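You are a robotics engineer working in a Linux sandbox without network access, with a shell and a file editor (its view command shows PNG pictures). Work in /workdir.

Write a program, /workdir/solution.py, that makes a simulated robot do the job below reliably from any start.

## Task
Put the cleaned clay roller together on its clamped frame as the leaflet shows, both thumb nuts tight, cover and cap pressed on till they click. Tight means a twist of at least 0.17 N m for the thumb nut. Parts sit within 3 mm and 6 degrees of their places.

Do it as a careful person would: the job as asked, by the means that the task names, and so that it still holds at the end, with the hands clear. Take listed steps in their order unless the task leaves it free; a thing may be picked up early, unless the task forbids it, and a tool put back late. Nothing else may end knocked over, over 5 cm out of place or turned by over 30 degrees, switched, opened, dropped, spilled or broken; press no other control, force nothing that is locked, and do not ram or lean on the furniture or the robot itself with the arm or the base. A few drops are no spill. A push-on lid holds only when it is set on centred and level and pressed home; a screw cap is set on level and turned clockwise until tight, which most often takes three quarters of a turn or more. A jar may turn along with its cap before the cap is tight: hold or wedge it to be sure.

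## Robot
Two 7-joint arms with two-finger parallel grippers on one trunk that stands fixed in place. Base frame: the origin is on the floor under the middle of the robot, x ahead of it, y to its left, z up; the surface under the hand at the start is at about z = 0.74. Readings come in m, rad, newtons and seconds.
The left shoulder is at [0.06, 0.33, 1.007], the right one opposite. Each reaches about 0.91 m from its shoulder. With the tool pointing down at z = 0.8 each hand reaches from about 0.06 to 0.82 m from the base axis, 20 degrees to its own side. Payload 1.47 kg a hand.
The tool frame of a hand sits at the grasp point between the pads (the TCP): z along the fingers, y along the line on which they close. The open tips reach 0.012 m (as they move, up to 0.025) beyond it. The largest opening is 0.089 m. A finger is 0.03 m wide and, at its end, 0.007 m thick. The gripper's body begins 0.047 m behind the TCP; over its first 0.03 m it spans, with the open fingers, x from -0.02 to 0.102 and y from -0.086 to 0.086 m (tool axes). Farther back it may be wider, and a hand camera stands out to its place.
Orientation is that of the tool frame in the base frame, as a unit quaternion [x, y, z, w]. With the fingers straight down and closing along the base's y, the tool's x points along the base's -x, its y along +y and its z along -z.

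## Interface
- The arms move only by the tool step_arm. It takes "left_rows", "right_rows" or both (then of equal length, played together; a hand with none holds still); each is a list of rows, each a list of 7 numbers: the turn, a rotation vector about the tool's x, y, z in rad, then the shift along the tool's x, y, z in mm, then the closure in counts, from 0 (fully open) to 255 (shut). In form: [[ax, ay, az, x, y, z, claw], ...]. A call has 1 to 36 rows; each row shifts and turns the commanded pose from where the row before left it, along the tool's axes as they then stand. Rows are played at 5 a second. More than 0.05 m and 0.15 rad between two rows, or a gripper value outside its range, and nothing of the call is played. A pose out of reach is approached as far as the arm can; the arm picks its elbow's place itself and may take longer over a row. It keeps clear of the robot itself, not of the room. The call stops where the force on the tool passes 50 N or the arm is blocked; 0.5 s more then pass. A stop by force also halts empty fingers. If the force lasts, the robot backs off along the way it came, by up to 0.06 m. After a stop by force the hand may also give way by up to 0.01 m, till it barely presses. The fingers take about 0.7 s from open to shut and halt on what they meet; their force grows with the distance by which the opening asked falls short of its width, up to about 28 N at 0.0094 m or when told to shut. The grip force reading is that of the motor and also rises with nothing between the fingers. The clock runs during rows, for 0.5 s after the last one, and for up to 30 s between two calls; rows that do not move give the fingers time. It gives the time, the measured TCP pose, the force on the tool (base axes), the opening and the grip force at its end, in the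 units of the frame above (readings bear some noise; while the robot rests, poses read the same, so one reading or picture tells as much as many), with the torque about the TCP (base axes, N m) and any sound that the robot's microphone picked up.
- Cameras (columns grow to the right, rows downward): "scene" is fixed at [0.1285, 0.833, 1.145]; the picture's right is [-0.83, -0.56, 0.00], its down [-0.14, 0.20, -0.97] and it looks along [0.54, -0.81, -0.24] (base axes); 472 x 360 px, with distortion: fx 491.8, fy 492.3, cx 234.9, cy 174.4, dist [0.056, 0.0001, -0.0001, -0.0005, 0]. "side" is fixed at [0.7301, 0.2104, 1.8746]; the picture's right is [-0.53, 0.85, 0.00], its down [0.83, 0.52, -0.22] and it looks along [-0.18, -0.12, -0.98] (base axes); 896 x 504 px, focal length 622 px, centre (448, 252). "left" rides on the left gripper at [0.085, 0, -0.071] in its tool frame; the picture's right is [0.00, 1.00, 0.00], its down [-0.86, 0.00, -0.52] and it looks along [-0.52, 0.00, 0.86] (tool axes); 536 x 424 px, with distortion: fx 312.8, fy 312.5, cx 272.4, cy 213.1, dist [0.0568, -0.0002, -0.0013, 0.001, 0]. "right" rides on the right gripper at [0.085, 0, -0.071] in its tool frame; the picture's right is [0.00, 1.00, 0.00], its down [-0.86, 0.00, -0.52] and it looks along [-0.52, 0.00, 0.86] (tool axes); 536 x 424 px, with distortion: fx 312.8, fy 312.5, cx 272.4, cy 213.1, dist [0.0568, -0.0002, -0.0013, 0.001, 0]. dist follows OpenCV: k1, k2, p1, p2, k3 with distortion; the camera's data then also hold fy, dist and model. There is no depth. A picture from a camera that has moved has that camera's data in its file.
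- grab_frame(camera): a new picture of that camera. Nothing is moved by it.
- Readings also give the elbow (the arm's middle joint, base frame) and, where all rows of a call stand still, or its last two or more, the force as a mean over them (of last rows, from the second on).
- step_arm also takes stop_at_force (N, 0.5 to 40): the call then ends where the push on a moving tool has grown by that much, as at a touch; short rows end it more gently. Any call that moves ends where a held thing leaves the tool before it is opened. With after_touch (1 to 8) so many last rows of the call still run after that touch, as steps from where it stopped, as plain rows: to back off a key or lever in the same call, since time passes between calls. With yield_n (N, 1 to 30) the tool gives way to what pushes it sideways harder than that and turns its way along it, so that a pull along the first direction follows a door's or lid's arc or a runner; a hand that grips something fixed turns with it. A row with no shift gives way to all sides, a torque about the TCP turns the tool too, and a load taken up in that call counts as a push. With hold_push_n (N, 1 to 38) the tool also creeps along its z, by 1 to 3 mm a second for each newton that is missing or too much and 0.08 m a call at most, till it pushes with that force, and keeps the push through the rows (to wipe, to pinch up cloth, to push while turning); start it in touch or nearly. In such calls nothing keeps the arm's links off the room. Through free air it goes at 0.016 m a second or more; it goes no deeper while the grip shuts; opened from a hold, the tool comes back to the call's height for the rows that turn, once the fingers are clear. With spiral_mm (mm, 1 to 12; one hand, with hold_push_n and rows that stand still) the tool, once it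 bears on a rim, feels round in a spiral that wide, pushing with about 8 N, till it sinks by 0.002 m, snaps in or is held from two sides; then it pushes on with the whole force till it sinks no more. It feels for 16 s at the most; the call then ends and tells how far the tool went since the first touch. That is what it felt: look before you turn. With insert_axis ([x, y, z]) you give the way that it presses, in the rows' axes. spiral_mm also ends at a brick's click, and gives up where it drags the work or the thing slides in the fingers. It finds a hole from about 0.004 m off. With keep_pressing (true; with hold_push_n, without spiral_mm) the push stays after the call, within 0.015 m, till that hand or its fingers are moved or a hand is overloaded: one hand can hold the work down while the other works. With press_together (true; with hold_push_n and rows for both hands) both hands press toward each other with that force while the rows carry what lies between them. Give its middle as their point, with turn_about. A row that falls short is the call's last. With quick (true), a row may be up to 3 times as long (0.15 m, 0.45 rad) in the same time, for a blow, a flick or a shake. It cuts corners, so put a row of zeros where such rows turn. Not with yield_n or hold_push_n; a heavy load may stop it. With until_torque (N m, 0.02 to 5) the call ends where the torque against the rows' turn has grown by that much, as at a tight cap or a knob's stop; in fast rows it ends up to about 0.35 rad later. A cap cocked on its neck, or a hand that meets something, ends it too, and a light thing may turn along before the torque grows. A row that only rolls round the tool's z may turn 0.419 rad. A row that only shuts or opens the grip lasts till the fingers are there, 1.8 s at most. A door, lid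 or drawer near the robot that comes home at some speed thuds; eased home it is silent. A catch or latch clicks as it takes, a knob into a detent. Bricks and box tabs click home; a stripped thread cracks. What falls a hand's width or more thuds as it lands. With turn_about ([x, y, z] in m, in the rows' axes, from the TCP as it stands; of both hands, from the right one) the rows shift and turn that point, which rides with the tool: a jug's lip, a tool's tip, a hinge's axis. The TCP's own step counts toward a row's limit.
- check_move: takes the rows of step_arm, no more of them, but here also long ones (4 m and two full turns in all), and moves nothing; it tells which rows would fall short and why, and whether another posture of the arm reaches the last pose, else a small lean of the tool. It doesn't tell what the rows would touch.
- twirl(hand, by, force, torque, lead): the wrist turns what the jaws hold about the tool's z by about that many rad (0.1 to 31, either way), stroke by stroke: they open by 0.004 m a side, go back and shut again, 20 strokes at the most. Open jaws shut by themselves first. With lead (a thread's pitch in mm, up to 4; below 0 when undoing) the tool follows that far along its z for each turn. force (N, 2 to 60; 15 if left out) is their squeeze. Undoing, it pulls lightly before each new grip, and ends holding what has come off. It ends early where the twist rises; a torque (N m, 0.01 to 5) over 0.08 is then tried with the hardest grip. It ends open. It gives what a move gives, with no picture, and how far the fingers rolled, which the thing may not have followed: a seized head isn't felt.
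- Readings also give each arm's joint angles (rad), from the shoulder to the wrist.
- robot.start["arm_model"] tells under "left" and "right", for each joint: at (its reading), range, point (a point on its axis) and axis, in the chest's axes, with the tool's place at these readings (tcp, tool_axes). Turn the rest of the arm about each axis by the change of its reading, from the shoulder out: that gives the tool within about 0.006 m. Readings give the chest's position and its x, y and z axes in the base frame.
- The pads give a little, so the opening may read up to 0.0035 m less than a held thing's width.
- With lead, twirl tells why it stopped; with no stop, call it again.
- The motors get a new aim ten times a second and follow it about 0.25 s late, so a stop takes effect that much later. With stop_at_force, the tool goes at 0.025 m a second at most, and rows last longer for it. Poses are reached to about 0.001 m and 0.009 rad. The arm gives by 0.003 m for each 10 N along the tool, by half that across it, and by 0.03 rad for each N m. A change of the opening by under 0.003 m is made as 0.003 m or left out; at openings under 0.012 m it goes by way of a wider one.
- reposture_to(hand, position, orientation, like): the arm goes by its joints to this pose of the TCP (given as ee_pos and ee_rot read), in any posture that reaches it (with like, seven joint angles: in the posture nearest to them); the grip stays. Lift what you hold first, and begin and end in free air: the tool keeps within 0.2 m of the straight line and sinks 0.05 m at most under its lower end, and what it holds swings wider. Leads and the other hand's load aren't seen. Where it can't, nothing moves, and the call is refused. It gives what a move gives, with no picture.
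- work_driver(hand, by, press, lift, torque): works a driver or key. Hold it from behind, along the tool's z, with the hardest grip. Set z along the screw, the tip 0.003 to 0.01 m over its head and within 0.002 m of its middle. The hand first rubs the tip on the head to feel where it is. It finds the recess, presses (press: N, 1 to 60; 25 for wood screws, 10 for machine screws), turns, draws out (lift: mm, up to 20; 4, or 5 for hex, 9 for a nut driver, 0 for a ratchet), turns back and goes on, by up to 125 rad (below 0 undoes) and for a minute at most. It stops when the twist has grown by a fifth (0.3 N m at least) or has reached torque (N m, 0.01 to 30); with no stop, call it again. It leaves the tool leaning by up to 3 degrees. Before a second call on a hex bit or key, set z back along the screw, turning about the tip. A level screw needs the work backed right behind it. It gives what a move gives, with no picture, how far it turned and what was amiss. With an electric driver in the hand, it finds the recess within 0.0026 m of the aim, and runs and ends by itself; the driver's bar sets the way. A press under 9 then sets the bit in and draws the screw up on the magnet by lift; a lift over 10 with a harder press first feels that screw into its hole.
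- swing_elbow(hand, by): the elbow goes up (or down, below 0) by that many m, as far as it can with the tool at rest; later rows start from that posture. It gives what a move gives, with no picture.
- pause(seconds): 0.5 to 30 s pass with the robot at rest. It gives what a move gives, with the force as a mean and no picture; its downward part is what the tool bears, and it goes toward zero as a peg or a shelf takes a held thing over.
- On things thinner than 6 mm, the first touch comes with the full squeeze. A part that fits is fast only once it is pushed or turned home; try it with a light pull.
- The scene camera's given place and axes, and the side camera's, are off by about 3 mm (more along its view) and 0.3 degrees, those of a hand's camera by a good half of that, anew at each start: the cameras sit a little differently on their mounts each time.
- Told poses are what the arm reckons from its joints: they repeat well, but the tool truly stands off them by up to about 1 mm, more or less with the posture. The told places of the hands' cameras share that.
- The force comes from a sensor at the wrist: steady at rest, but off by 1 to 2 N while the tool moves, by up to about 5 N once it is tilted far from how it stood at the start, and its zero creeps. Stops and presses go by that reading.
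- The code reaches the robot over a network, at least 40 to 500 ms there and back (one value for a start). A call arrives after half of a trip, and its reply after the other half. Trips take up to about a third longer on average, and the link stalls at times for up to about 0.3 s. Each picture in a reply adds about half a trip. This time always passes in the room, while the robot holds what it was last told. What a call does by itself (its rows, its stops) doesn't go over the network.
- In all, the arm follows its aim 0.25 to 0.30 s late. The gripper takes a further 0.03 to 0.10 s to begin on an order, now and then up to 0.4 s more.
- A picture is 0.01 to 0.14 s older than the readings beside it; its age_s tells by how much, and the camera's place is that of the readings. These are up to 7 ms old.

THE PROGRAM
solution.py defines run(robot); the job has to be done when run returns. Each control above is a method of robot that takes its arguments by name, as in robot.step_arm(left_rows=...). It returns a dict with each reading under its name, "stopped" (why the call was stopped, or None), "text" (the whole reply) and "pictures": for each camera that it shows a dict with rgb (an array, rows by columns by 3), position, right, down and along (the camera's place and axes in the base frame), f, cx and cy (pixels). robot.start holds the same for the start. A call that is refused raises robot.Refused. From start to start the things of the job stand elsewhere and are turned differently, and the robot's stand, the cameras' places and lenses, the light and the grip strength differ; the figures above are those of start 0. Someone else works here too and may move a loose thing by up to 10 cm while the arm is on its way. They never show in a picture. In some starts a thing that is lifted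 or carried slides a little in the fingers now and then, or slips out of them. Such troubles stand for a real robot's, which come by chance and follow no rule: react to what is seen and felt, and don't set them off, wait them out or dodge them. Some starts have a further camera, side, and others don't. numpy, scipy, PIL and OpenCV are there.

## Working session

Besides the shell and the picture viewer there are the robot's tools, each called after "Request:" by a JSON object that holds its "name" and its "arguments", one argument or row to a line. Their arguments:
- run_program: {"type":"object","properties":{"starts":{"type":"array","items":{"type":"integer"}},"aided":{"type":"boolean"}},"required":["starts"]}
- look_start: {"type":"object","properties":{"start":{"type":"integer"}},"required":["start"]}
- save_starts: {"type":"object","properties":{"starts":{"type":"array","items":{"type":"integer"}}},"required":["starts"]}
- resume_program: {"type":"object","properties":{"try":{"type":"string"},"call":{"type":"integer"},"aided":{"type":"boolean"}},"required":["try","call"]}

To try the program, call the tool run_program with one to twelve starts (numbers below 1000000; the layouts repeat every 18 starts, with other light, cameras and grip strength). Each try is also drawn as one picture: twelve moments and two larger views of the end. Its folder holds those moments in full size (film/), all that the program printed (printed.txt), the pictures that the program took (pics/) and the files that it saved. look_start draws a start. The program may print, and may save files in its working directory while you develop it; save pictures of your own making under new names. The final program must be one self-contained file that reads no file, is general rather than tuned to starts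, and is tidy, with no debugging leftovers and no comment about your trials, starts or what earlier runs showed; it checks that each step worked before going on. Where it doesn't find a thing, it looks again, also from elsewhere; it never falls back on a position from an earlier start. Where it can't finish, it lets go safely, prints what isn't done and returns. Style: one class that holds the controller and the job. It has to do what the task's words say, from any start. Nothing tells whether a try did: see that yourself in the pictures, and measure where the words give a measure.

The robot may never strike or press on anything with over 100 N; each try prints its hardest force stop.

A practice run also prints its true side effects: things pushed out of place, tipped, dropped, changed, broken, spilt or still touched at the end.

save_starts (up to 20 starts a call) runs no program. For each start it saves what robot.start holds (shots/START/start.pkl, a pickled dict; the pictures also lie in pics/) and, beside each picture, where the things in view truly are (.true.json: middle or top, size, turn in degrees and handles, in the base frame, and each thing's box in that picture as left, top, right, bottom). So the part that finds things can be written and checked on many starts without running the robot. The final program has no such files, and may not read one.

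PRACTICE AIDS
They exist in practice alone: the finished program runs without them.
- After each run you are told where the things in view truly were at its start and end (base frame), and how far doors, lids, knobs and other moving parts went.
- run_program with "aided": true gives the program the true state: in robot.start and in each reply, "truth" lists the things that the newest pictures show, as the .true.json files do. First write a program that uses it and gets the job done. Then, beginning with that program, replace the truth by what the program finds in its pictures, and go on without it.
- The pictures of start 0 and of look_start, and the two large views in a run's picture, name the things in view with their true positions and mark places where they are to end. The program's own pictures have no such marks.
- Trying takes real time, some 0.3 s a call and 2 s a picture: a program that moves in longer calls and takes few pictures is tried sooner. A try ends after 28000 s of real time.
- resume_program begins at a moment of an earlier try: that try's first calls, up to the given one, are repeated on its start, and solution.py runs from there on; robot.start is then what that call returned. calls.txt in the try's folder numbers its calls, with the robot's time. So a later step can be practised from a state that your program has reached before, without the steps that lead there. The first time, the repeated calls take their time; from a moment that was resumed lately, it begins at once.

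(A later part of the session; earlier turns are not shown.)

```bash
cd /workdir && cat src/d_hand* src/e_see*
```

```text
# ---------------------------------------------------------------- the hand

OPEN = 88.8
SLACK, SNUG = 9.0, 5.0  # the fingers open this much wider than the part, or at least that much
HOVER = 55.0  # the hand stops this far above a grasp to look
EASY, REGRASP = 7.0, 4.0  # the cost of a grasp that needs no second thought, and of setting a part down again
CAMERA_MOUNT = shift(85.0, 0, -70.5) @ turn(Y, -31.13) @ turn(Z, 90)
HAND_GROUPS = (slice(0, 4), 1.0), (slice(4, 10), 2.0), (slice(10, None), 2.5)  # boxes, and the room they need
SIGHT = unit((-0.29, 0, 0.957))  # a line of sight, in tool axes, that passes well clear of the fingers


def tip_reach(opening):
    """How far the fingertips stand beyond the TCP; their linkage swings on a circle."""
    return np.sqrt(55.0 ** 2 - (opening / 2 - 8.9) ** 2) - 30.0


def hand_boxes(opening):
    """Boxes (low corner, high corner) in tool axes that enclose the hand; the pads come first."""
    w, tip = opening / 2, tip_reach(opening)
    finger = [((-16, w, tip - 40), (16, w + 7, tip)),
              ((-9, w + 7, tip - 42), (9, w + 13, tip - 10)),
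              ((-15, min(w + 3, 16), -50), (15, w + 20, tip - 40)),
              ((-8, w + 20, tip - 60), (8, w + 34, tip - 46)),
              ((-8, w + 20, tip - 100), (8, min(w + 53, 88), tip - 58))]
    boxes = []
    for (x0, y0, z0), (x1, y1, z1) in finger:
        boxes += [((x0, y0, z0), (x1, y1, z1)), ((x0, -y1, z0), (x1, -y0, z1))]
    boxes += [((-25, -55, -80), (34, 55, -46)), ((-32, -55, -120), (36, 55, -80)),
              ((-38, -55, -180), (38, 55, -120)), ((-59, -18, -121), (-30, 18, -79)),
              ((36, -6, -128), (76, 6, -94)), ((73, -16, -102), (113, 16, -64))]
    return np.array(boxes, float)


def cropped(points, low, high):
    for axis in (2, 0, 1):
        points = points.compress((points[:, axis] > low[axis]) & (points[:, axis] < high[axis]), 0)
    return points


def box_gaps(boxes, points):
    """Signed distance from each box (rows) to each point (columns)."""
    x, y, z = (np.maximum(boxes[:, :1, k] - points[:, k], points[:, k] - boxes[:, 1:, k]) for k in range(3))
    outside = np.sqrt(np.maximum(x, 0) ** 2 + np.maximum(y, 0) ** 2 + np.maximum(z, 0) ** 2)
    return outside + np.minimum(np.maximum(np.maximum(x, y), z), 0)


def table_room(tools, opening):
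    """Gaps (8 at most) from the fingers, their links and the hand's body to the table, each by its scale."""
    boxes, up = hand_boxes(opening), tools[..., 2, :3]
    gaps = tools[..., 2, 3:] - (TABLE - 1) + up @ boxes.mean(1).T - np.abs(up) @ np.ptp(boxes, axis=1).T / 2
    return np.stack([gaps[..., group].min(-1, initial=8 * scale) / scale for group, scale in HAND_GROUPS], -1)


def hand_room(tool, opening, cloud, least):
    """The same gaps, to the table or the cloud; None if one is under the least."""
    boxes, gaps = hand_boxes(opening), table_room(tool, opening)
    middles, halves = apply(tool, boxes.mean(1)), np.ptp(boxes, axis=1) @ np.abs(tool[:3, :3]).T / 2
    for index, (group, scale) in enumerate(HAND_GROUPS):
        if gaps.min() >= least:
            near = cropped(cloud, (middles - halves)[group].min(0) - 8 * scale,
                           (middles + halves)[group].max(0) + 8 * scale)
            near = cropped(apply(inverse(tool), near), boxes[group, 0].min(0) - 8 * scale,
                           boxes[group, 1].max(0) + 8 * scale)
            gaps[index] = box_gaps(boxes[group], near).min(initial=gaps[index] * scale) / scale
    return gaps if gaps.min() >= least else None


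def crowding(gaps):
    """A cost that rises as the hand's gaps narrow."""
    return np.sum(np.where(gaps < 1.2, np.inf, 4 / np.maximum(gaps, 1.2) - 0.5), -1)


def behind_boxes(boxes, eye, points):
    """Which points a box hides from the eye."""
    rays = points - eye
    spans = (boxes[:, :, None] - eye) / np.where(np.abs(rays) < 1e-9, 1e-9, rays)
    enter, leave = spans.min(1).max(2), spans.max(1).min(2)
    return ((enter < leave) & (enter > 0) & (enter < 1)).any(0)


@functools.cache
def holds(model):
    """The ways to hold this part: their widths, costs and skews, and for each the tool's poses (in the part's axes)
    that its symmetry makes alike. A hold far from the part's axis is wholly skew, since a push would tip the part."""
    period, found = model.symmetry or 15, []
    alike = np.array([turn(Z, spin) for spin in range(0, 360, period)])
    for rank, stretch in enumerate(model.bands):
        spine = np.linspace((*stretch.at, stretch.bottom), (*stretch.at, stretch.top), 30)
        tip, length, boxes = tip_reach(stretch.width), stretch.top - stretch.bottom, hand_boxes(stretch.width + 4)
        axes = np.array([shift(*spine.mean(0)) @ turn(Z, spin) for spin in stretch.spins or range(0, period, 15)])
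        for pitch, aside, depth in itertools.product(range(-165, 181, 15), (0, -5, 5, -10, 10),
                                                     (0, 1.25, 2.5, 4, 6, 9, 12)):
            grasps = axes @ downward(0, pitch) @ shift(-aside, 0, depth - tip)
            x, _, z = apply(inverse(grasps[0]), spine).T
            contact = length * np.mean(np.clip((tip - z - 0.5) / 2.5, 0, 1) * np.clip((15 - np.abs(x)) / 3, 0, 1))
            if contact > 2.5:
                cost = rank + (aside / 10) ** 2 + 2.5 * max(min(length - 1.75, 14) / contact - 1, 0) + 0.02 * depth
                skew = abs(pitch) + abs(aside) / 10 if abs(stretch.at[0]) < 10 else 180
                clear = [box_gaps(boxes, apply(inverse(grasp), model.cloud)).min() > 1.2
                         for grasp in grasps[:None if period == 360 else 1]]
                found += [(stretch.width, cost, skew, alike @ grasp) for grasp in grasps[np.resize(clear, len(grasps))]]
    return Record(**dict(zip(('widths', 'costs', 'skews', 'grasps'), map(np.array, zip(*found)))))


def tilt_cost(tools):
    """A cost that rises as the fingers leave the vertical, or close along a slope."""
    slope, tilt = np.abs(tools[..., 2, 1]), np.degrees(np.arccos(np.clip(-tools[..., 2, 2], -1, 1)))
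    return np.where((tilt < 66) & (slope < 0.35), 0.25 * (tilt / 15) ** 1.5 + 20 * slope ** 2, np.inf)


def best_leg(source, target):
    """The cheapest hand and hold to take a part from one station to another."""
    while True:
        costs = source.costs + target.costs
        side, hold = np.unravel_index(np.argmin(costs), costs.shape)
        rough = [station for station in (target, source) if hold not in station.grasps]
        if not rough or costs[side, hold] == np.inf:
            return Record(cost=costs[side, hold], side=side, hold=hold)
        rough[0].work_out(hold)


def link(start, levels, seat, direct):
    """Gives the start and each stopover the station to go on to, on a lower level, and the cost of the way ahead."""
    targets, options = [seat], [seat.costs]
    for level in (*levels, [start]):
        if start in level and not direct:
            options[0] = seat.costs + np.inf
        least, choice = np.min(options, 0), np.argmin(options, 0)
        for stop in level:
            costs = stop.rest.costs + least
            stop.following, stop.ahead = targets[choice.flat[np.argmin(costs)]], costs.min()
        targets += level
        options += [stop.costs + stop.ahead + stop.toll for stop in level]


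# ---------------------------------------------------------------- the arm

HANDS = 'left', 'right'
MIDDLE = np.array([430.0, 0, 0])  # of both arms' reach
ARM_LENGTH, WRIST_BACK, WRIST_ASIDE = 649.0, 247.0, 76.0


def wrist_of(shoulder, tools):
    """The wrist's centre, and the twist of its last joint (0 with the camera facing away)."""
    axes = tools[..., :3, :3]
    flange = tools[..., :3, 3] - WRIST_BACK * axes[..., 2]
    away = unit(np.einsum('...i,...ij', flange - shoulder, axes) * (1, 1, 0))
    return (flange - WRIST_ASIDE * np.einsum('...ij,...j', axes, away),
            -np.degrees(np.arctan2(away[..., 1], away[..., 0])))


def tool_at(shoulder, position, axis, twist):
    """The tool's pose at this position, pointing along axis, with that twist of the wrist."""
    across = unit(np.cross(axis, position - shoulder))
    pose = shift(*position)
    pose[:3, :3] = np.c_[np.cross(across, axis), across, axis]
    return pose @ turn(Z, twist)


def strain(shoulder, tools):
    """A cost that rises toward the limits of the arm's reach and of its wrist."""
    wrist, twist = wrist_of(shoulder, tools)
    slack = ARM_LENGTH - np.linalg.norm(wrist - shoulder, axis=-1)
    excess = np.maximum([45 - slack, slack - 430, np.abs(twist) - 130], 0)
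    return np.where((slack > 6) & (slack < 500) & (np.abs(twist) < 166), np.sum((excess / 25) ** 2, 0), np.inf)


def arm_room(shoulder, tool, cloud):
    """The gap between the cloud and the wrist or the forearm, taken at its lowest."""
    wrist = wrist_of(shoulder, tool)[0]
    spine = np.r_[np.linspace(tool[:3, 3] - 190 * tool[:3, 2], tool[:3, 3] - WRIST_BACK * tool[:3, 2], 2),
                  np.linspace(wrist, (wrist + shoulder) / 2, 7)]
    high = cloud[cloud[:, 2] > spine[:, 2].min() - 80]
    return np.linalg.norm(high - spine[:, None], axis=2).min(initial=spine[:, 2].min() - TABLE) - 55


def eased(path, stride=45.0):
    """Poses along path(0 to 1), one for each row, starting and ending gently."""
    fine = [path(share) for share in np.linspace(0, 1, 13)]
    effort = 12 * max(max(distance(a, b) / stride, angle_between(a, b) / 7.5) for a, b in zip(fine, fine[1:]))
    return [path(s * s * (3 - 2 * s)) for s in np.linspace(0, 1, int(1.5 * effort) + 3)[1:]]


def straight(start, goal, stride=45.0):
    return eased(lambda share: blend(start, goal, share), stride)


def rows_along(poses, claw):
    return [[*map(float, spin_between(a, b)), *map(float, apply(inverse(a), b[:3, 3])), claw]
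            for a, b in zip(poses, poses[1:])]


# ---------------------------------------------------------------- pictures

SWELL = 0.2  # how much larger or smaller than its model a part may look
EVIDENCE = 100  # how many independent measurements the edge points of one fit are worth


def told_camera(picture):
    pose = shift(*1000 * np.array(picture['position']))
    pose[:3, :3] = Rotation.from_matrix(np.c_[picture['right'], picture['down'], picture['along']]).as_matrix()
    return pose


def gradients(rgb, blur):
    """The picture smoothed, its colour gradients, and the brightness to measure them against."""
    smooth = cv2.GaussianBlur(np.asarray(rgb, np.float32), (0, 0), blur)
    return Record(rgb=smooth, level=cv2.GaussianBlur(smooth.mean(2), (0, 0), 2.0)[..., None] + 30,
                  slopes=[cv2.Scharr(smooth, -1, *order, scale=1 / 32) for order in ((1, 0), (0, 1))])


def make_shot(picture, tool, opening):
    """A hand camera's picture with its gradients, its lens and the state of the hand."""
    lens = np.array([[picture['f'], 0, picture['cx']],
                     [0, picture.get('fy', picture['f']), picture['cy']], [0, 0, 1.0]])
    return Record(**vars(gradients(picture['rgb'], 0.7)), tool=tool, opening=opening, lens=lens,
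                  dist=np.array(picture.get('dist', [0] * 5), float))


def project(shot, points):
    local = (points - shot.pose[:3, 3]) @ shot.pose[:3, :3]
    depth = np.maximum(local[..., 2], 1.0)
    x, y = np.clip(local[..., 0] / depth, -3, 3), np.clip(local[..., 1] / depth, -3, 3)
    k1, k2, p1, p2, k3 = shot.dist
    r = x * x + y * y
    gain = 1 + r * (k1 + r * (k2 + r * k3))
    u = x * gain + 2 * p1 * x * y + p2 * (r + 2 * x * x)
    v = y * gain + 2 * p2 * x * y + p1 * (r + 2 * y * y)
    return np.stack([u, v], -1) * shot.lens.diagonal()[:2] + shot.lens[:2, 2]


def on_level(shot, pixels, z):
    """Where the rays through these pixels meet the level plane at height z."""
    flat = cv2.undistortPoints(np.array(pixels, float).reshape(-1, 1, 2), shot.lens, shot.dist)[:, 0]
    rays = np.c_[flat, np.ones(len(flat))] @ shot.pose[:3, :3].T
    return shot.pose[:3, 3] + rays * ((z - shot.pose[2, 3]) / np.minimum(rays[:, 2:], -1e-3))


def sample(image, pixels):
    flat = pixels.reshape(-1, 2).astype(np.float32)
    rows = np.resize(flat, (len(flat) // 1024 + 1, 1024, 2))
    values = cv2.remap(image, rows, None, cv2.INTER_LINEAR, borderMode=cv2.BORDER_REPLICATE)
    return values.reshape(-1, image.shape[2])[:len(flat)].reshape(pixels.shape[:-1] + image.shape[2:])


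def in_view(shot, points, margin=0.5):
    """Which points lie in the picture and are not hidden by the fingers."""
    pixels = project(shot, points)
    seen = np.all((pixels > 3) & (pixels < np.array(shot.rgb.shape[1::-1]) - 4), 1)
    seen &= (points - shot.pose[:3, 3]) @ shot.pose[:3, 2] > 20
    to_tool = inverse(shot.tool)
    fingers = hand_boxes(shot.opening)[:-3] + np.array([[-margin], [margin]])
    seen[seen] = ~behind_boxes(fingers, apply(to_tool, shot.pose[:3, 3]), apply(to_tool, points[seen]))
    return seen


def hidden_by(model, pose, eye, points, start=0.6):
    """Which points the model, standing at this pose, hides from the eye."""
    to_model = inverse(pose)
    points = apply(to_model, points)
    rays = unit(apply(to_model, eye) - points)
    spans = (np.array([model.low, model.high])[:, None] - points) / np.where(rays == 0, 1e-9, rays)
    enter, leave = np.maximum(spans.min(0).max(1), start), spans.max(0).min(1)
    hidden = enter < leave
    steps = enter[hidden, None] + (leave - enter)[hidden, None] * np.linspace(0, 1, 36) ** 1.6
    hidden[hidden] = inside(model.solids, points[hidden, None] + rays[hidden, None] * steps[..., None]).any(1)
    return hidden


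def visible(shot, points, others):
    seen = in_view(shot, points)
    for model, pose in others:
        seen[seen] = ~hidden_by(model, pose, shot.pose[:3, 3], points[seen])
    return seen


def facing_edges(model, eye):
    """Points, directions and outward normals of the edges that the eye sees (model axes), and which are outlines."""
    facing = np.einsum('nkj,nj->nk', model.edges[:, 2:], eye - model.edges[:, 0]) > 0
    outline = facing[:, 0] != facing[:, 1]
    chosen = np.flatnonzero(outline | (model.sharp & facing[:, 0]))
    lifted = model.edges[chosen, 0] + 0.15 * (model.edges[chosen, 2] + model.edges[chosen, 3])
    chosen = chosen[~hidden_by(model, np.eye(4), eye, lifted)]
    return model.edges[chosen, 0], model.edges[chosen, 1], unit(model.edges[chosen, 2:].sum(1)), outline[chosen]


def facing_skin(model, eye, count=200):
    """Some of the surface points that the eye sees (model axes), and their colours."""
    chosen = np.flatnonzero(np.sum(model.normals * unit(eye - model.skin), 1) > 0.4)
    chosen = np.random.default_rng(0).permutation(chosen)[:count]
    chosen = chosen[~hidden_by(model, np.eye(4), eye, model.skin[chosen] + 2.5 * model.normals[chosen])]
    return model.skin[chosen], model.colours[chosen]


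def in_sight(facing, model, pose, shot, others=()):
    """Those of the model's facing edges or skin that show in the picture."""
    found = facing(model, apply(inverse(pose), shot.pose[:3, 3]))
    seen = visible(shot, apply(pose, found[0]), others)
    return [values[seen] for values in found]


def picture_normals(shot, points, directions):
    pixels = project(shot, points)
    along = unit(project(shot, points + 0.1 * directions) - pixels)
    return pixels, np.stack([along[..., 1], -along[..., 0]], -1)


def edge_strength(shot, pixels, normals):
    """The colour gradient across an edge with these normals, less a share of that along it."""
    dx, dy = (sample(slope, pixels) for slope in shot.slopes)
    across = np.linalg.norm(dx * normals[..., :1] + dy * normals[..., 1:], axis=-1)
    along = np.linalg.norm(dy * normals[..., :1] - dx * normals[..., 1:], axis=-1)
    return np.maximum(across - 0.7 * along, 0)


def nearest_edges(shot, pixels, normals, reach):
    """For each pixel the offset, along its normal, of the likeliest edge, and its clearness (0 to 1)."""
    offsets = np.arange(-reach - 0.5, reach + 0.6, 0.5)
    strength = edge_strength(shot, pixels[:, None] + offsets[:, None] * normals[:, None], normals[:, None])
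    before, here, after = strength[:, :-2], strength[:, 1:-1], strength[:, 2:]
    contrast = here / sample(shot.level, pixels)
    clearness = np.where((here >= before) & (here > after), contrast ** 2 / (contrast ** 2 + 0.04 ** 2), 0)
    best = np.argmax(clearness * np.exp(-0.8 * (offsets[1:-1] / reach) ** 2), 1)
    pick = np.arange(len(pixels)), best
    fine = 0.25 * (after - before)[pick] / np.maximum((2 * here - before - after)[pick], 1e-6)
    return offsets[1:-1][best] + np.clip(fine, -0.25, 0.25), clearness[pick]


def fit(model, pose, shots, spread, reaches=(5, 3, 2, 1.5), axes=np.eye(3), others=(), pivot=None):
    """Aligns the model's edges with the pictures'. spread tells how far the given pose may be off along and about
    the axes; blur and bevels may also swell or shrink the part. Returns the pose and the share of edges seen."""
    basis = np.c_[np.kron(np.eye(2), axes) * np.array(spread, float), np.zeros(6)]
    centre = apply(pose, model.centre if pivot is None else pivot)
    state, support = np.zeros(7), 0.0
    for reach in reaches:
        current = nudged(pose, basis @ state, centre)
        slopes, offsets, weights, outlines = [], [], [], []
        for shot in shots:
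            points, directions, outward, outline = in_sight(facing_edges, model, current, shot, others)
            if len(points) < 8:
                continue
            points, swell = apply(current, points + SWELL * state[6] * outward), SWELL * outward @ current[:3, :3].T
            pixels, normals = picture_normals(shot, points, directions @ current[:3, :3].T)
            offset, clearness = nearest_edges(shot, pixels, normals, reach)
            push = np.stack([np.sum((project(shot, points + 0.1 * axis) - pixels) * normals, 1) * 10
                             for axis in np.eye(3)], 1)
            lever = points - centre - (basis @ state)[:3]
            slopes.append(np.c_[np.c_[push, np.radians(np.cross(lever, push))] @ basis[:, :6], np.sum(push * swell, 1)])
            offsets.append(offset)
            weights.append(clearness)
            outlines.append(outline)
        if not slopes:
            return pose, 0.0
        slopes, offsets, weights, outlines = map(np.concatenate, (slopes, offsets, weights, outlines))
        step = np.zeros(7)
        for scale in (reach, reach / 2, reach / 3, reach / 4):
            trust = weights / (1 + ((offsets - slopes @ step) / scale) ** 2) ** 2 * EVIDENCE / len(weights)
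            step = np.linalg.solve(slopes.T @ (slopes * trust[:, None]) + np.eye(7),
                                   slopes.T @ (trust * offsets) - state)
        state += step
        support = np.average(weights * np.exp(-((offsets - slopes @ step) / 1.1) ** 2),
                             weights=np.where(outlines, 1.0, 0.5))
    return nudged(pose, basis @ state, centre), support


def finger_outline(opening):
    """Points and directions (tool axes) along the straight outlines of both fingers."""
    lines = [((16, 6.85, -4), (16, 6.85, -16)), ((15, 2.5, -1.15), (15, 6, -1.15)),
             ((11, 0.05, -0.95), (-11, 0.05, -0.95)), ((-14.65, 0.05, -5), (-14.65, 0.05, -34))]
    base = np.array([0, opening / 2, tip_reach(opening)])
    points = np.concatenate([np.linspace(a, b, 16) + base for a, b in lines])
    directions = np.repeat([unit(np.subtract(b, a)) for a, b in lines], 16, axis=0)
    return (np.concatenate([points, points * (1, -1, 1)]),
            np.concatenate([directions, directions * (1, -1, 1)]))


def calibrate(shots):
    """The camera's true seat on the hand, from where the fingers show in its pictures.
    The last unknown is by how many pixels the lens's blur makes them look thinner."""
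    spread = np.array([1.6, 1.6, 1.6, 0.16, 0.16, 0.16, 0.5])
    outlines = [finger_outline(shot.opening) for shot in shots]

    def camera(values):
        return Record(pose=nudged(CAMERA_MOUNT, values[:6], CAMERA_MOUNT[:3, 3]), lens=shots[0].lens,
                      dist=shots[0].dist)

    def misfit(values, points, found, normals, weights, scale):
        errors = np.sum((project(camera(values), points) - found) * normals, 1) + values[6]
        return np.r_[1.5 * weights * errors / np.sqrt(len(shots) * np.hypot(1, errors / scale)), values / spread]

    values = np.zeros(7)
    for reach in (14, 9, 5, 3, 2, 2):
        marks = []
        for shot, (points, directions) in zip(shots, outlines):
            pixels, normals = picture_normals(camera(values), points, directions)
            offsets, clearness = nearest_edges(shot, pixels, normals, reach)
            found = pixels + offsets[:, None] * normals
            before, after = (sample(shot.rgb, found + side * normals).max(1) for side in (-2.5, 2.5))
            dark_on_light = np.minimum(before, after) < 0.6 * np.maximum(before, after)
            marks.append((points, found, normals * np.sign(after - before)[:, None], clearness * dark_on_light))
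        values = least_squares(misfit, values, args=(*map(np.concatenate, zip(*marks)), reach / 8)).x
    return camera(values).pose
```

```bash
cd /workdir && cat src/f_find*
```

```text
# ---------------------------------------------------------------- finding things

# Shades of each material: log(red / green), log(green / blue) and log(brightness), less the table's.
SHADES = {'table': [(0, 0, 0.05), (0, 0.02, -0.3)],
          'ground': [(0, 0, 0.05), (0, 0.02, -0.3), (0.03, 0.05, -0.7), (0.23, 0.37, -0.05)],
          'paper': [(0.02, 0.1, 0.35), (0.03, 0.12, 0.1)],
          'wood': [(0.23, 0.37, -0.05), (0.14, 0.2, 0.1), (0.27, 0.4, -0.6)],
          'brass': [(-0.02, 0.17, 0.35), (0.05, 0.35, 0.3), (0.12, 0.55, 0.15), (0.24, 0.7, -0.2),
                    (0.2, 0.58, -0.5), (0.28, 0.8, -0.85), (0.35, 1, -1.3), (0.43, 1.05, -0.9), (0.52, 1.35, -0.7)],
          'ivory': [(0, 0.09, 0.4), (0.03, 0.15, 0.15), (0.07, 0.2, -0.3), (0.1, 0.2, -0.7)],
          'brown': [(0.26, 0.28, -0.3), (0.3, 0.34, -0.8), (0.3, 0.36, -1.3)],
          'pink': [(0.67, -0.35, 0.05), (0.48, -0.25, 0.1), (0.38, -0.21, 0.12), (0.65, -0.3, -0.6),
                   (0.77, -0.33, -0.35), (0.85, -0.32, -0.8), (0.85, -0.3, -1.15)],
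          'green': [(-0.32, 0.1, -0.15), (-0.2, 0.05, 0.1), (-0.28, 0.1, -0.7)],
          'black': [(0.02, 0, -0.8), (0.06, 0.06, -1.3), (0.1, 0.1, -1.8), (0.18, 0.22, -1.4)],
          'steel': [(0, 0, 0.4), (0, 0.02, -0.15), (0.06, 0.1, -0.57), (0.26, 0.4, -0.45)]}
SHADE_SPREAD = np.array([0.09, 0.14, 0.3], np.float32)
DOUBTFUL, LIKELY, CLEAR, SURE = 0.22, 0.3, 0.34, 0.45  # credits of a sighting
SURVEY = [(540, 590), (430, 400), (640, 400), (640, 130), (430, 130),
          (430, -140), (640, -140), (640, -410), (430, -410), (540, -600)]
LOOKOUTS = list(itertools.product((420, 660), (520, 270, 20, -230, -480, -700)))
MAP_CORNER, MAP_CELL, MAP_SHAPE = (100, -900), 3, (330, 600)
LEDGES = 0.0, 11.5, 20.3, 29.5, 150.0  # the table, the frame's foot, the parts board, the cheek, the side plate


def shades_of(rgb):
    red, green, blue = np.moveaxis(np.log(rgb + 6), -1, 0)
    return np.stack([red - green, green - blue, (red + green + blue) / 3], -1)


def commonest_shade(shades, guess):
    """The centre of the cluster of shades that lies nearest to the guess."""
    for width in (0.1, 0.07, 0.05, 0.04, 0.04):
        weights = np.exp(-np.sum(((shades - guess) / (width, width, 0.5)) ** 2, 1))
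        guess = (weights @ shades + 20 * guess) / (weights.sum() + 20)
    return guess


def likeness(shot, pixels, material):
    """How much (0 to 1) the picture looks like that material at these pixels."""
    shades = (shades_of(sample(shot.rgb, pixels)) - shot.grey)[..., None, :]
    return np.exp(-0.5 * np.min(np.sum(((shades - SHADES[material]) / SHADE_SPREAD) ** 2, -1), -1))


def pixel_grid(shot, spacing):
    height, width = shot.rgb.shape[:2]
    return np.mgrid[4:width - 4:spacing, 4:height - 4:spacing].reshape(2, -1).T


def colour_match(model, pose, shots, others=()):
    """The share of the model's surface in view that has its colour in the pictures."""
    matches = [[]]
    for shot in shots:
        points, colours = in_sight(facing_skin, model, pose, shot, others)
        pixels = project(shot, apply(pose, points))
        matches += [likeness(shot, pixels[colours == colour], colour) for colour in set(colours)]
    matches = np.concatenate(matches)
    return matches.sum() / (len(matches) + 10)


def resting(model, stance):
    """The model's pose when it rests on the table in this stance, its centre over the origin."""
    pose = turn(X, stance[0]) @ turn(Z, stance[1]) @ shift(*-model.centre)
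    return shift(z=TABLE - (apply(pose, model.cloud)[:, 2].min() if stance[0] else -model.centre[2])) @ pose


@functools.cache
def set_downs(model):
    """(toll, stance as set down, stance at rest): a part may be let go tipped, as long as it falls back."""
    found = [(0, stance, stance) for stance in model.stances]
    for tilt, side in sorted({(tilt, side) for tilt, own in model.stances for _, side in model.stances
                              if tilt == 0 or tilt < 180 and side == own}):
        heights = [apply(resting(model, (tilt + extra, side)), model.skin.mean(0))[2] for extra in range(6, 90, 3)]
        brink = 6 + 3 * np.argmax(np.diff(heights) < 0)
        found += [(4 * share ** 2, (tilt + share * brink, side), (tilt, side)) for share in (0.35, 0.55, 0.75)]
    return found


def cells(points):
    """Indices of these points in a map of the table."""
    return tuple(np.clip((points[..., k] - MAP_CORNER[k]) // MAP_CELL, 0, MAP_SHAPE[k] - 1).astype(int)
                 for k in (0, 1))


def height_map(things):
    heights = np.zeros(MAP_SHAPE, np.float32)
    for model, pose in things:
        points = apply(pose, model.cloud)
        np.maximum.at(heights, cells(points), points[:, 2] - TABLE)
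    return cv2.morphologyEx(heights, cv2.MORPH_CLOSE, np.ones((3, 3)))


def ledges(others):
    """Heights over the table at which a thing may stand, each with a map of where it can."""
    heights = height_map([other for other in others if other[0] in (FRAME, BOARD, PLATE)])
    return [(level, cv2.dilate(np.uint8(np.abs(heights - level) < 3), np.ones((7, 7))) > 0) for level in LEDGES]


def edge_match(shot, view, grain, points, directions):
    """How well (0 to 1) edges at these points agree with the gradients of a blurred view."""
    pixels, normals = picture_normals(shot, points, directions)
    contrast = grain * edge_strength(view, pixels, normals) / sample(view.level, pixels)[..., 0]
    return contrast / (contrast + 0.03)


def grain_of(model, shot, centre):
    """The blur (pixels) at which the model still shows its shape."""
    return max(model.radius * shot.lens[0, 0] / np.linalg.norm(shot.pose[:3, 3] - centre) / 13, 1)


def sweep(model, stance, shot, floors, others, area):
    """Tries a resting pose at every heading on all that has its colour; gives the best (score, pose) pairs."""
    eye = apply(inverse(stance), (0, 0, TABLE + 370))
    edges, directions, *_ = facing_edges(model, eye)
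    skin, colours = facing_skin(model, eye, 600)
    inland = np.linalg.norm(skin[:, None] - edges, axis=2).min(1) * (colours == model.colour)
    anchor = apply(stance, skin[np.argmax(inland)])
    grain = grain_of(model, shot, on_level(shot, shot.lens[:2, 2], TABLE)[0])
    view = gradients(shot.rgb, grain)
    pixels = pixel_grid(shot, 1.3 * grain)
    pixels = pixels[likeness(shot, pixels, model.colour) > np.maximum(likeness(shot, pixels, 'table'), 0.25)]
    if not len(pixels):
        return []
    parts = [other for other in others if other[0].bands]
    spots = [on_level(shot, pixels, anchor[2] + level) for level, _ in floors]
    unclaimed = visible(shot, on_level(shot, pixels, TABLE), parts)
    spots = np.concatenate([points[where[cells(points)] & unclaimed] for points, (_, where) in zip(spots, floors)])
    middle, radius = area or (shot.pose[:3, 3], 700)
    spots = spots[np.hypot(*(spots - middle).T[:2]) < radius]
    spots = spots[visible(shot, spots, others)]
    period = model.symmetry if abs(stance[2, 2]) > 0.9 else 360
    spins = [turn(Z, yaw) @ shift(*-anchor) @ stance for yaw in np.arange(0, period or 1, 7.5)]
    spot, spin = np.indices((len(spots), len(spins))).reshape(2, -1)
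    scores, random = np.zeros(len(spot)), np.random.default_rng(0)

    def placed(points):
        return np.array([apply(pose, points) for pose in spins])[spin] + spots[spot, None]

    for samples, kept in ((6, 12000), (14, 2000), (40, 300), (100, 300)):
        picked = random.integers(len(edges), size=samples)
        points = placed(edges[picked])
        scores += edge_match(shot, view, grain, points, placed(edges[picked] + directions[picked]) - points).sum(1)
        picked = random.integers(len(skin), size=samples // 2)
        for colour in set(colours[picked]):
            scores += likeness(shot, project(shot, placed(skin[picked][colours[picked] == colour])), colour).sum(1)
        best = np.argsort(-scores)[:kept]
        scores, spot, spin = scores[best], spot[best], spin[best]
    return distinct(model, [(score / 240, shift(*spots[i]) @ spins[k]) for score, i, k in zip(scores, spot, spin)], 4)


def best_of(scored):
    return max(scored, key=lambda pair: pair[0], default=(0.0, None))


def distinct(model, scored, count):
    """The best of these (score, pose) pairs that differ from one another."""
    chosen = []
    for score, pose in sorted(scored, key=lambda pair: -pair[0]):
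        marks = apply(pose, model.centre + model.radius * np.array([0 * Z, Z, X * (model.symmetry == 360)]))
        if all(np.linalg.norm(marks - other, axis=1).max() > 0.35 * model.radius for *_, other in chosen):
            chosen.append((score, pose, marks))
            if len(chosen) == count:
                break
    return [(score, pose) for score, pose, _ in chosen]


def polish(model, pose, shots, reach, others=(), axes=np.eye(3), pivot=None, effort=1):
    """Searches for a better pose within that reach (along and about the axes), in ever finer rounds."""
    basis, random = np.kron(np.eye(2), axes) * np.array(reach, float), np.random.default_rng(0)
    centre = apply(pose, model.centre if pivot is None else pivot)
    views = []
    for shot in shots:
        points, directions, *_ = in_sight(facing_edges, model, pose, shot, others)
        skin, colours = in_sight(facing_skin, model, pose, shot, others)
        if len(points) > 15:
            picked, grain = random.integers(len(points), size=70), min(grain_of(model, shot, centre), 3)
            views.append((shot, gradients(shot.rgb, grain), grain, apply(pose, points[picked]),
                          directions[picked] @ pose[:3, :3].T, apply(pose, skin[colours == model.colour][:25])))
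    states = random.uniform(-1, 1, (700 * effort, 6))
    for scatter in (0.2, 0.1, 0.05, 0.0):
        twists = states @ basis.T
        spins, scores = Rotation.from_rotvec(np.radians(twists[:, 3:])).as_matrix(), np.zeros(len(states))

        def moved(points):
            return (points - centre) @ spins.transpose(0, 2, 1) + (centre + twists[:, None, :3])

        for shot, view, grain, points, directions, skin in views:
            scores += edge_match(shot, view, grain, moved(points), directions).sum(1)
            scores += likeness(shot, project(shot, moved(skin)), model.colour).sum(1)
        best = states[np.argsort(-scores)[:12 * effort]]
        states = np.clip(np.r_[best, random.normal(np.repeat(best, 16, 0), scatter)], -1, 1)
    return nudged(pose, basis @ best[0], centre) if views else pose


def credit(model, pose, shots, support, others):
    """How sure (0 to 1) it is that the model stands at this pose, by its edges and its colours."""
    return support * np.sqrt(colour_match(model, pose, shots, others))


def neighbours(model, pose, others):
    centre = apply(pose, model.centre)
    return [(other, place) for other, place in others
            if np.linalg.norm(apply(place, other.centre) - centre) < other.radius + model.radius + 90]


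def plausible(model, pose, shots, others):
    """Whether the model would stand clear of the other things, with bare table or one of them around it."""
    others, points = neighbours(model, pose, others), apply(pose, model.coarse)
    centre = apply(pose, model.centre)
    core, rim = points - 3 * unit(points - centre), points + 9 * unit((points - centre) * (1, 1, 0))
    for other, place in others:
        if (inside(other.solids, apply(inverse(place), core)).mean() > 0.25
                or other.bands and model.bands and np.linalg.norm(apply(place, other.centre) - centre) < 15):
            return False
    parts = [other for other in others if other[0].bands and model.bands]
    if not any(visible(shot, on_level(shot, project(shot, centre), TABLE + 1), parts) for shot in shots) and parts:
        return False
    rim[:, 2] = TABLE + 0.5
    around = [likeness(shot, project(shot, rim[visible(shot, rim, [(model, pose), *others])]), 'ground')
              for shot in shots]
    return model in (FRAME, PLATE) or np.mean(np.concatenate([np.ones(8), *around]) > 0.3) > 0.6


def grounded(model, pose, eye):
    """The pose moved along the line of sight until the model's lowest point is on the nearest ledge."""
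    gaps = apply(pose, model.cloud)[:, 2].min() - TABLE - np.array(LEDGES)
    ray = apply(pose, model.centre) - eye
    return shift(*-ray / ray[2] * np.clip(min(gaps, key=abs), -6, 6)) @ pose


def flipped(model, pose, axis, degrees):
    """The pose turned about one of the model's own axes through its centre."""
    return pose @ shift(*model.centre) @ turn(axis, degrees) @ shift(*-model.centre)


def squared(model, pose):
    """A round part that lies on its side is rolled until its x axis is level."""
    return pose if model.symmetry else pose @ turn(Z, -roll_of(pose))


def sunk(model, pose):
    return max(TABLE - apply(pose, model.cloud)[:, 2].min(), 0)


def examine(model, pose, shots, others, reach):
    """Settles a pose that may be off by that reach, or turned to a like heading. Gives (credit, pose)."""
    near = neighbours(model, pose, others)
    seeing = [shot for shot in shots if in_view(shot, apply(pose, model.coarse)).mean() > 0.3]
    if not seeing:
        return 0.0, pose
    level = abs(pose[2, 2]) > 0.9
    spin = 16 if model is GEAR else 10 if model.symmetry or not level else 0
    starts = [(pose, 0.25, 0.2) if level else (pose, 0.4, 8)]
    if model is PLATE:
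        starts = [(shift(*pose[:2, 3], TABLE) @ turn(Z, heading(pose)), 0.25, 0.2), (pose, 3, 12)]
    results = []
    for start, lift, tipping in starts:
        if reach:
            start = polish(model, start, seeing, (reach, reach, 4 * (lift - 0.25), tipping, tipping, spin), near)
        for yaw in model.twins if reach else (0,):
            twin = flipped(model, start, Z, yaw)
            for _ in range(1 if level else 2):
                twin = twin if level else grounded(model, twin, seeing[-1].pose[:3, 3])
                twin, support = fit(model, twin, seeing, (3, 3, lift, tipping / 2, tipping / 2, spin / 2), others=near)
            odd = max(min(abs(lean(twin) - tilt) for tilt, _ in (UPRIGHT, *model.stances)) - 15, 0)
            trust = 1 - 0.02 * lift - 0.03 * sunk(model, twin) - 0.02 * odd
            results.append((trust * credit(model, twin, seeing, support, near), squared(model, twin)))
    return best_of(results)


def locate(model, shots, others, stances, area=None):
    """The likeliest places of such a thing as (credit, pose) pairs; what is partly out of view counts less.
    An area (middle, radius) narrows the search."""
    floors = ledges(others)[:None if model.bands else 1]
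    found = []
    for stance in stances:
        guesses = [guess for shot in shots
                   for guess in sweep(model, resting(model, stance), shot, floors, others, area)]
        found += [examine(model, pose, shots, others, 13) for _, pose in distinct(model, guesses, 6)]
    return [(score * np.any([in_view(shot, apply(pose, model.coarse)) for shot in shots], 0).mean(), pose)
            for score, pose in found if plausible(model, pose, shots, others)]


def weigh(model, pose, shots, others):
    """The mean credit of a pose in these pictures, each counting by how much of the model it shows."""
    others = neighbours(model, pose, others)
    shares = [visible(shot, apply(pose, model.coarse), others).mean() + 0.01 for shot in shots]
    fits = [fit(model, pose, [shot], [0.4] * 6, (2, 1.5), others=others) for shot in shots]
    credits = [credit(model, near, [shot], support, others) for shot, (near, support) in zip(shots, fits)]
    return np.average(credits, weights=shares) * (1 - 0.03 * sunk(model, pose))


def make_out(model, guess, seats, shots, others):
    """The likeliest (credit, pose) of a part in close pictures, whether it rests in a stance or lies aslant."""
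    guesses = [guess, *seats] + [flipped(model, guess, X, 180)] * (INVERTED in model.stances)
    found = [examine(model, pose, shots, others, 5) for pose in guesses]
    found += locate(model, shots, others, model.stances, (apply(guess, model.centre), 50 + model.radius))
    scored = [(weigh(model, pose, shots, others), pose) for _, pose in distinct(model, found, 5)]
    reach = np.array([5, 5, 8] + [min(700 / model.radius, 35)] * 3)
    for count in (4, 2):
        for _, pose in distinct(model, scored, count):
            near = neighbours(model, pose, others)
            for scale, effort in ((1, 10 - count), (0.6, 3), (0.3, 2)):
                pose = polish(model, pose, shots, scale * reach, near, effort=effort)
            for yaw in model.twins:
                twin = fit(model, flipped(model, pose, Z, yaw), shots, (2, 2, 2, 5, 5, 5), others=near)[0]
                scored.append((0.9 * weigh(model, twin, shots, near), squared(model, twin)))
    return best_of(scored)


def at_seat(model, pose, seat):
    error = inverse(seat) @ pose
    return (np.linalg.norm(np.maximum(error[:3, 3], (-np.inf, -np.inf, 0))) < 3 and lean(error) < 6
            and (model.symmetry != 360 or abs(heading(error)) < 6))


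def map_points(z):
    x, y = (np.indices(MAP_SHAPE) + 0.5) * MAP_CELL + np.reshape(MAP_CORNER, (2, 1, 1))
    return np.dstack([x, y, np.full(MAP_SHAPE, z)])


def material_maps(shots, z, materials):
    """For each material a map of its mean likeness at height z; 0 where no picture shows."""
    points = map_points(z).reshape(-1, 3)
    sums, counts = np.zeros((len(materials), len(points)), np.float32), np.zeros(len(points), np.float32)
    for shot in shots:
        seen = in_view(shot, points, 2)
        sums[:, seen] += [likeness(shot, project(shot, points[seen]), material) for material in materials]
        counts += seen
    return (sums / np.maximum(counts, 1)).reshape(-1, *MAP_SHAPE)


def leaflet_pose(contrast, frame, shots):
    """Finds the leaflet by the line behind the frame where the table gives way to paper, then by its edges."""
    strip = np.array(list(itertools.product(range(-210, 211, 20), (-12, -7.5, -3, 3, 7.5, 12), [0])))
    spots = frame[:3, 3] + list(itertools.product(range(100, 400, 2), range(-200, 201, 10), [0]))
    yaws = np.arange(-114, -65, 2)
    scores = np.array([contrast[cells(spots[:, None] + apply(turn(Z, yaw), strip))] @ np.sign(strip[:, 1])
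                       for yaw in yaws])
    yaw, spot = np.unravel_index(np.argmax(scores), scores.shape)
    pose = shift(*spots[spot]) @ turn(Z, yaws[yaw]) @ turn(X, 60)
    pose = fit(SHEET, pose, shots, (1, 8, 1, 0.2, 0.2, 2), (9, 6, 3, 2), pivot=np.zeros(3))[0]
    ends = np.array(list(itertools.product((-210, 210), range(10, 300, 10), [0])))

    def brighter_inside(pose):
        total = 0.0
        for shot in shots:
            seen = ends[in_view(shot, apply(pose, ends))]
            inner, outer = (shades_of(sample(shot.rgb, project(shot, apply(pose, seen * (scale, 1, 1)))))[:, 2]
                            for scale in (0.985, 1.015))
            total += np.clip(inner - outer, -0.2, 0.2).sum()
        return total

    return max((pose @ shift(aside) for aside in range(-40, 41, 2)), key=brighter_inside)
```

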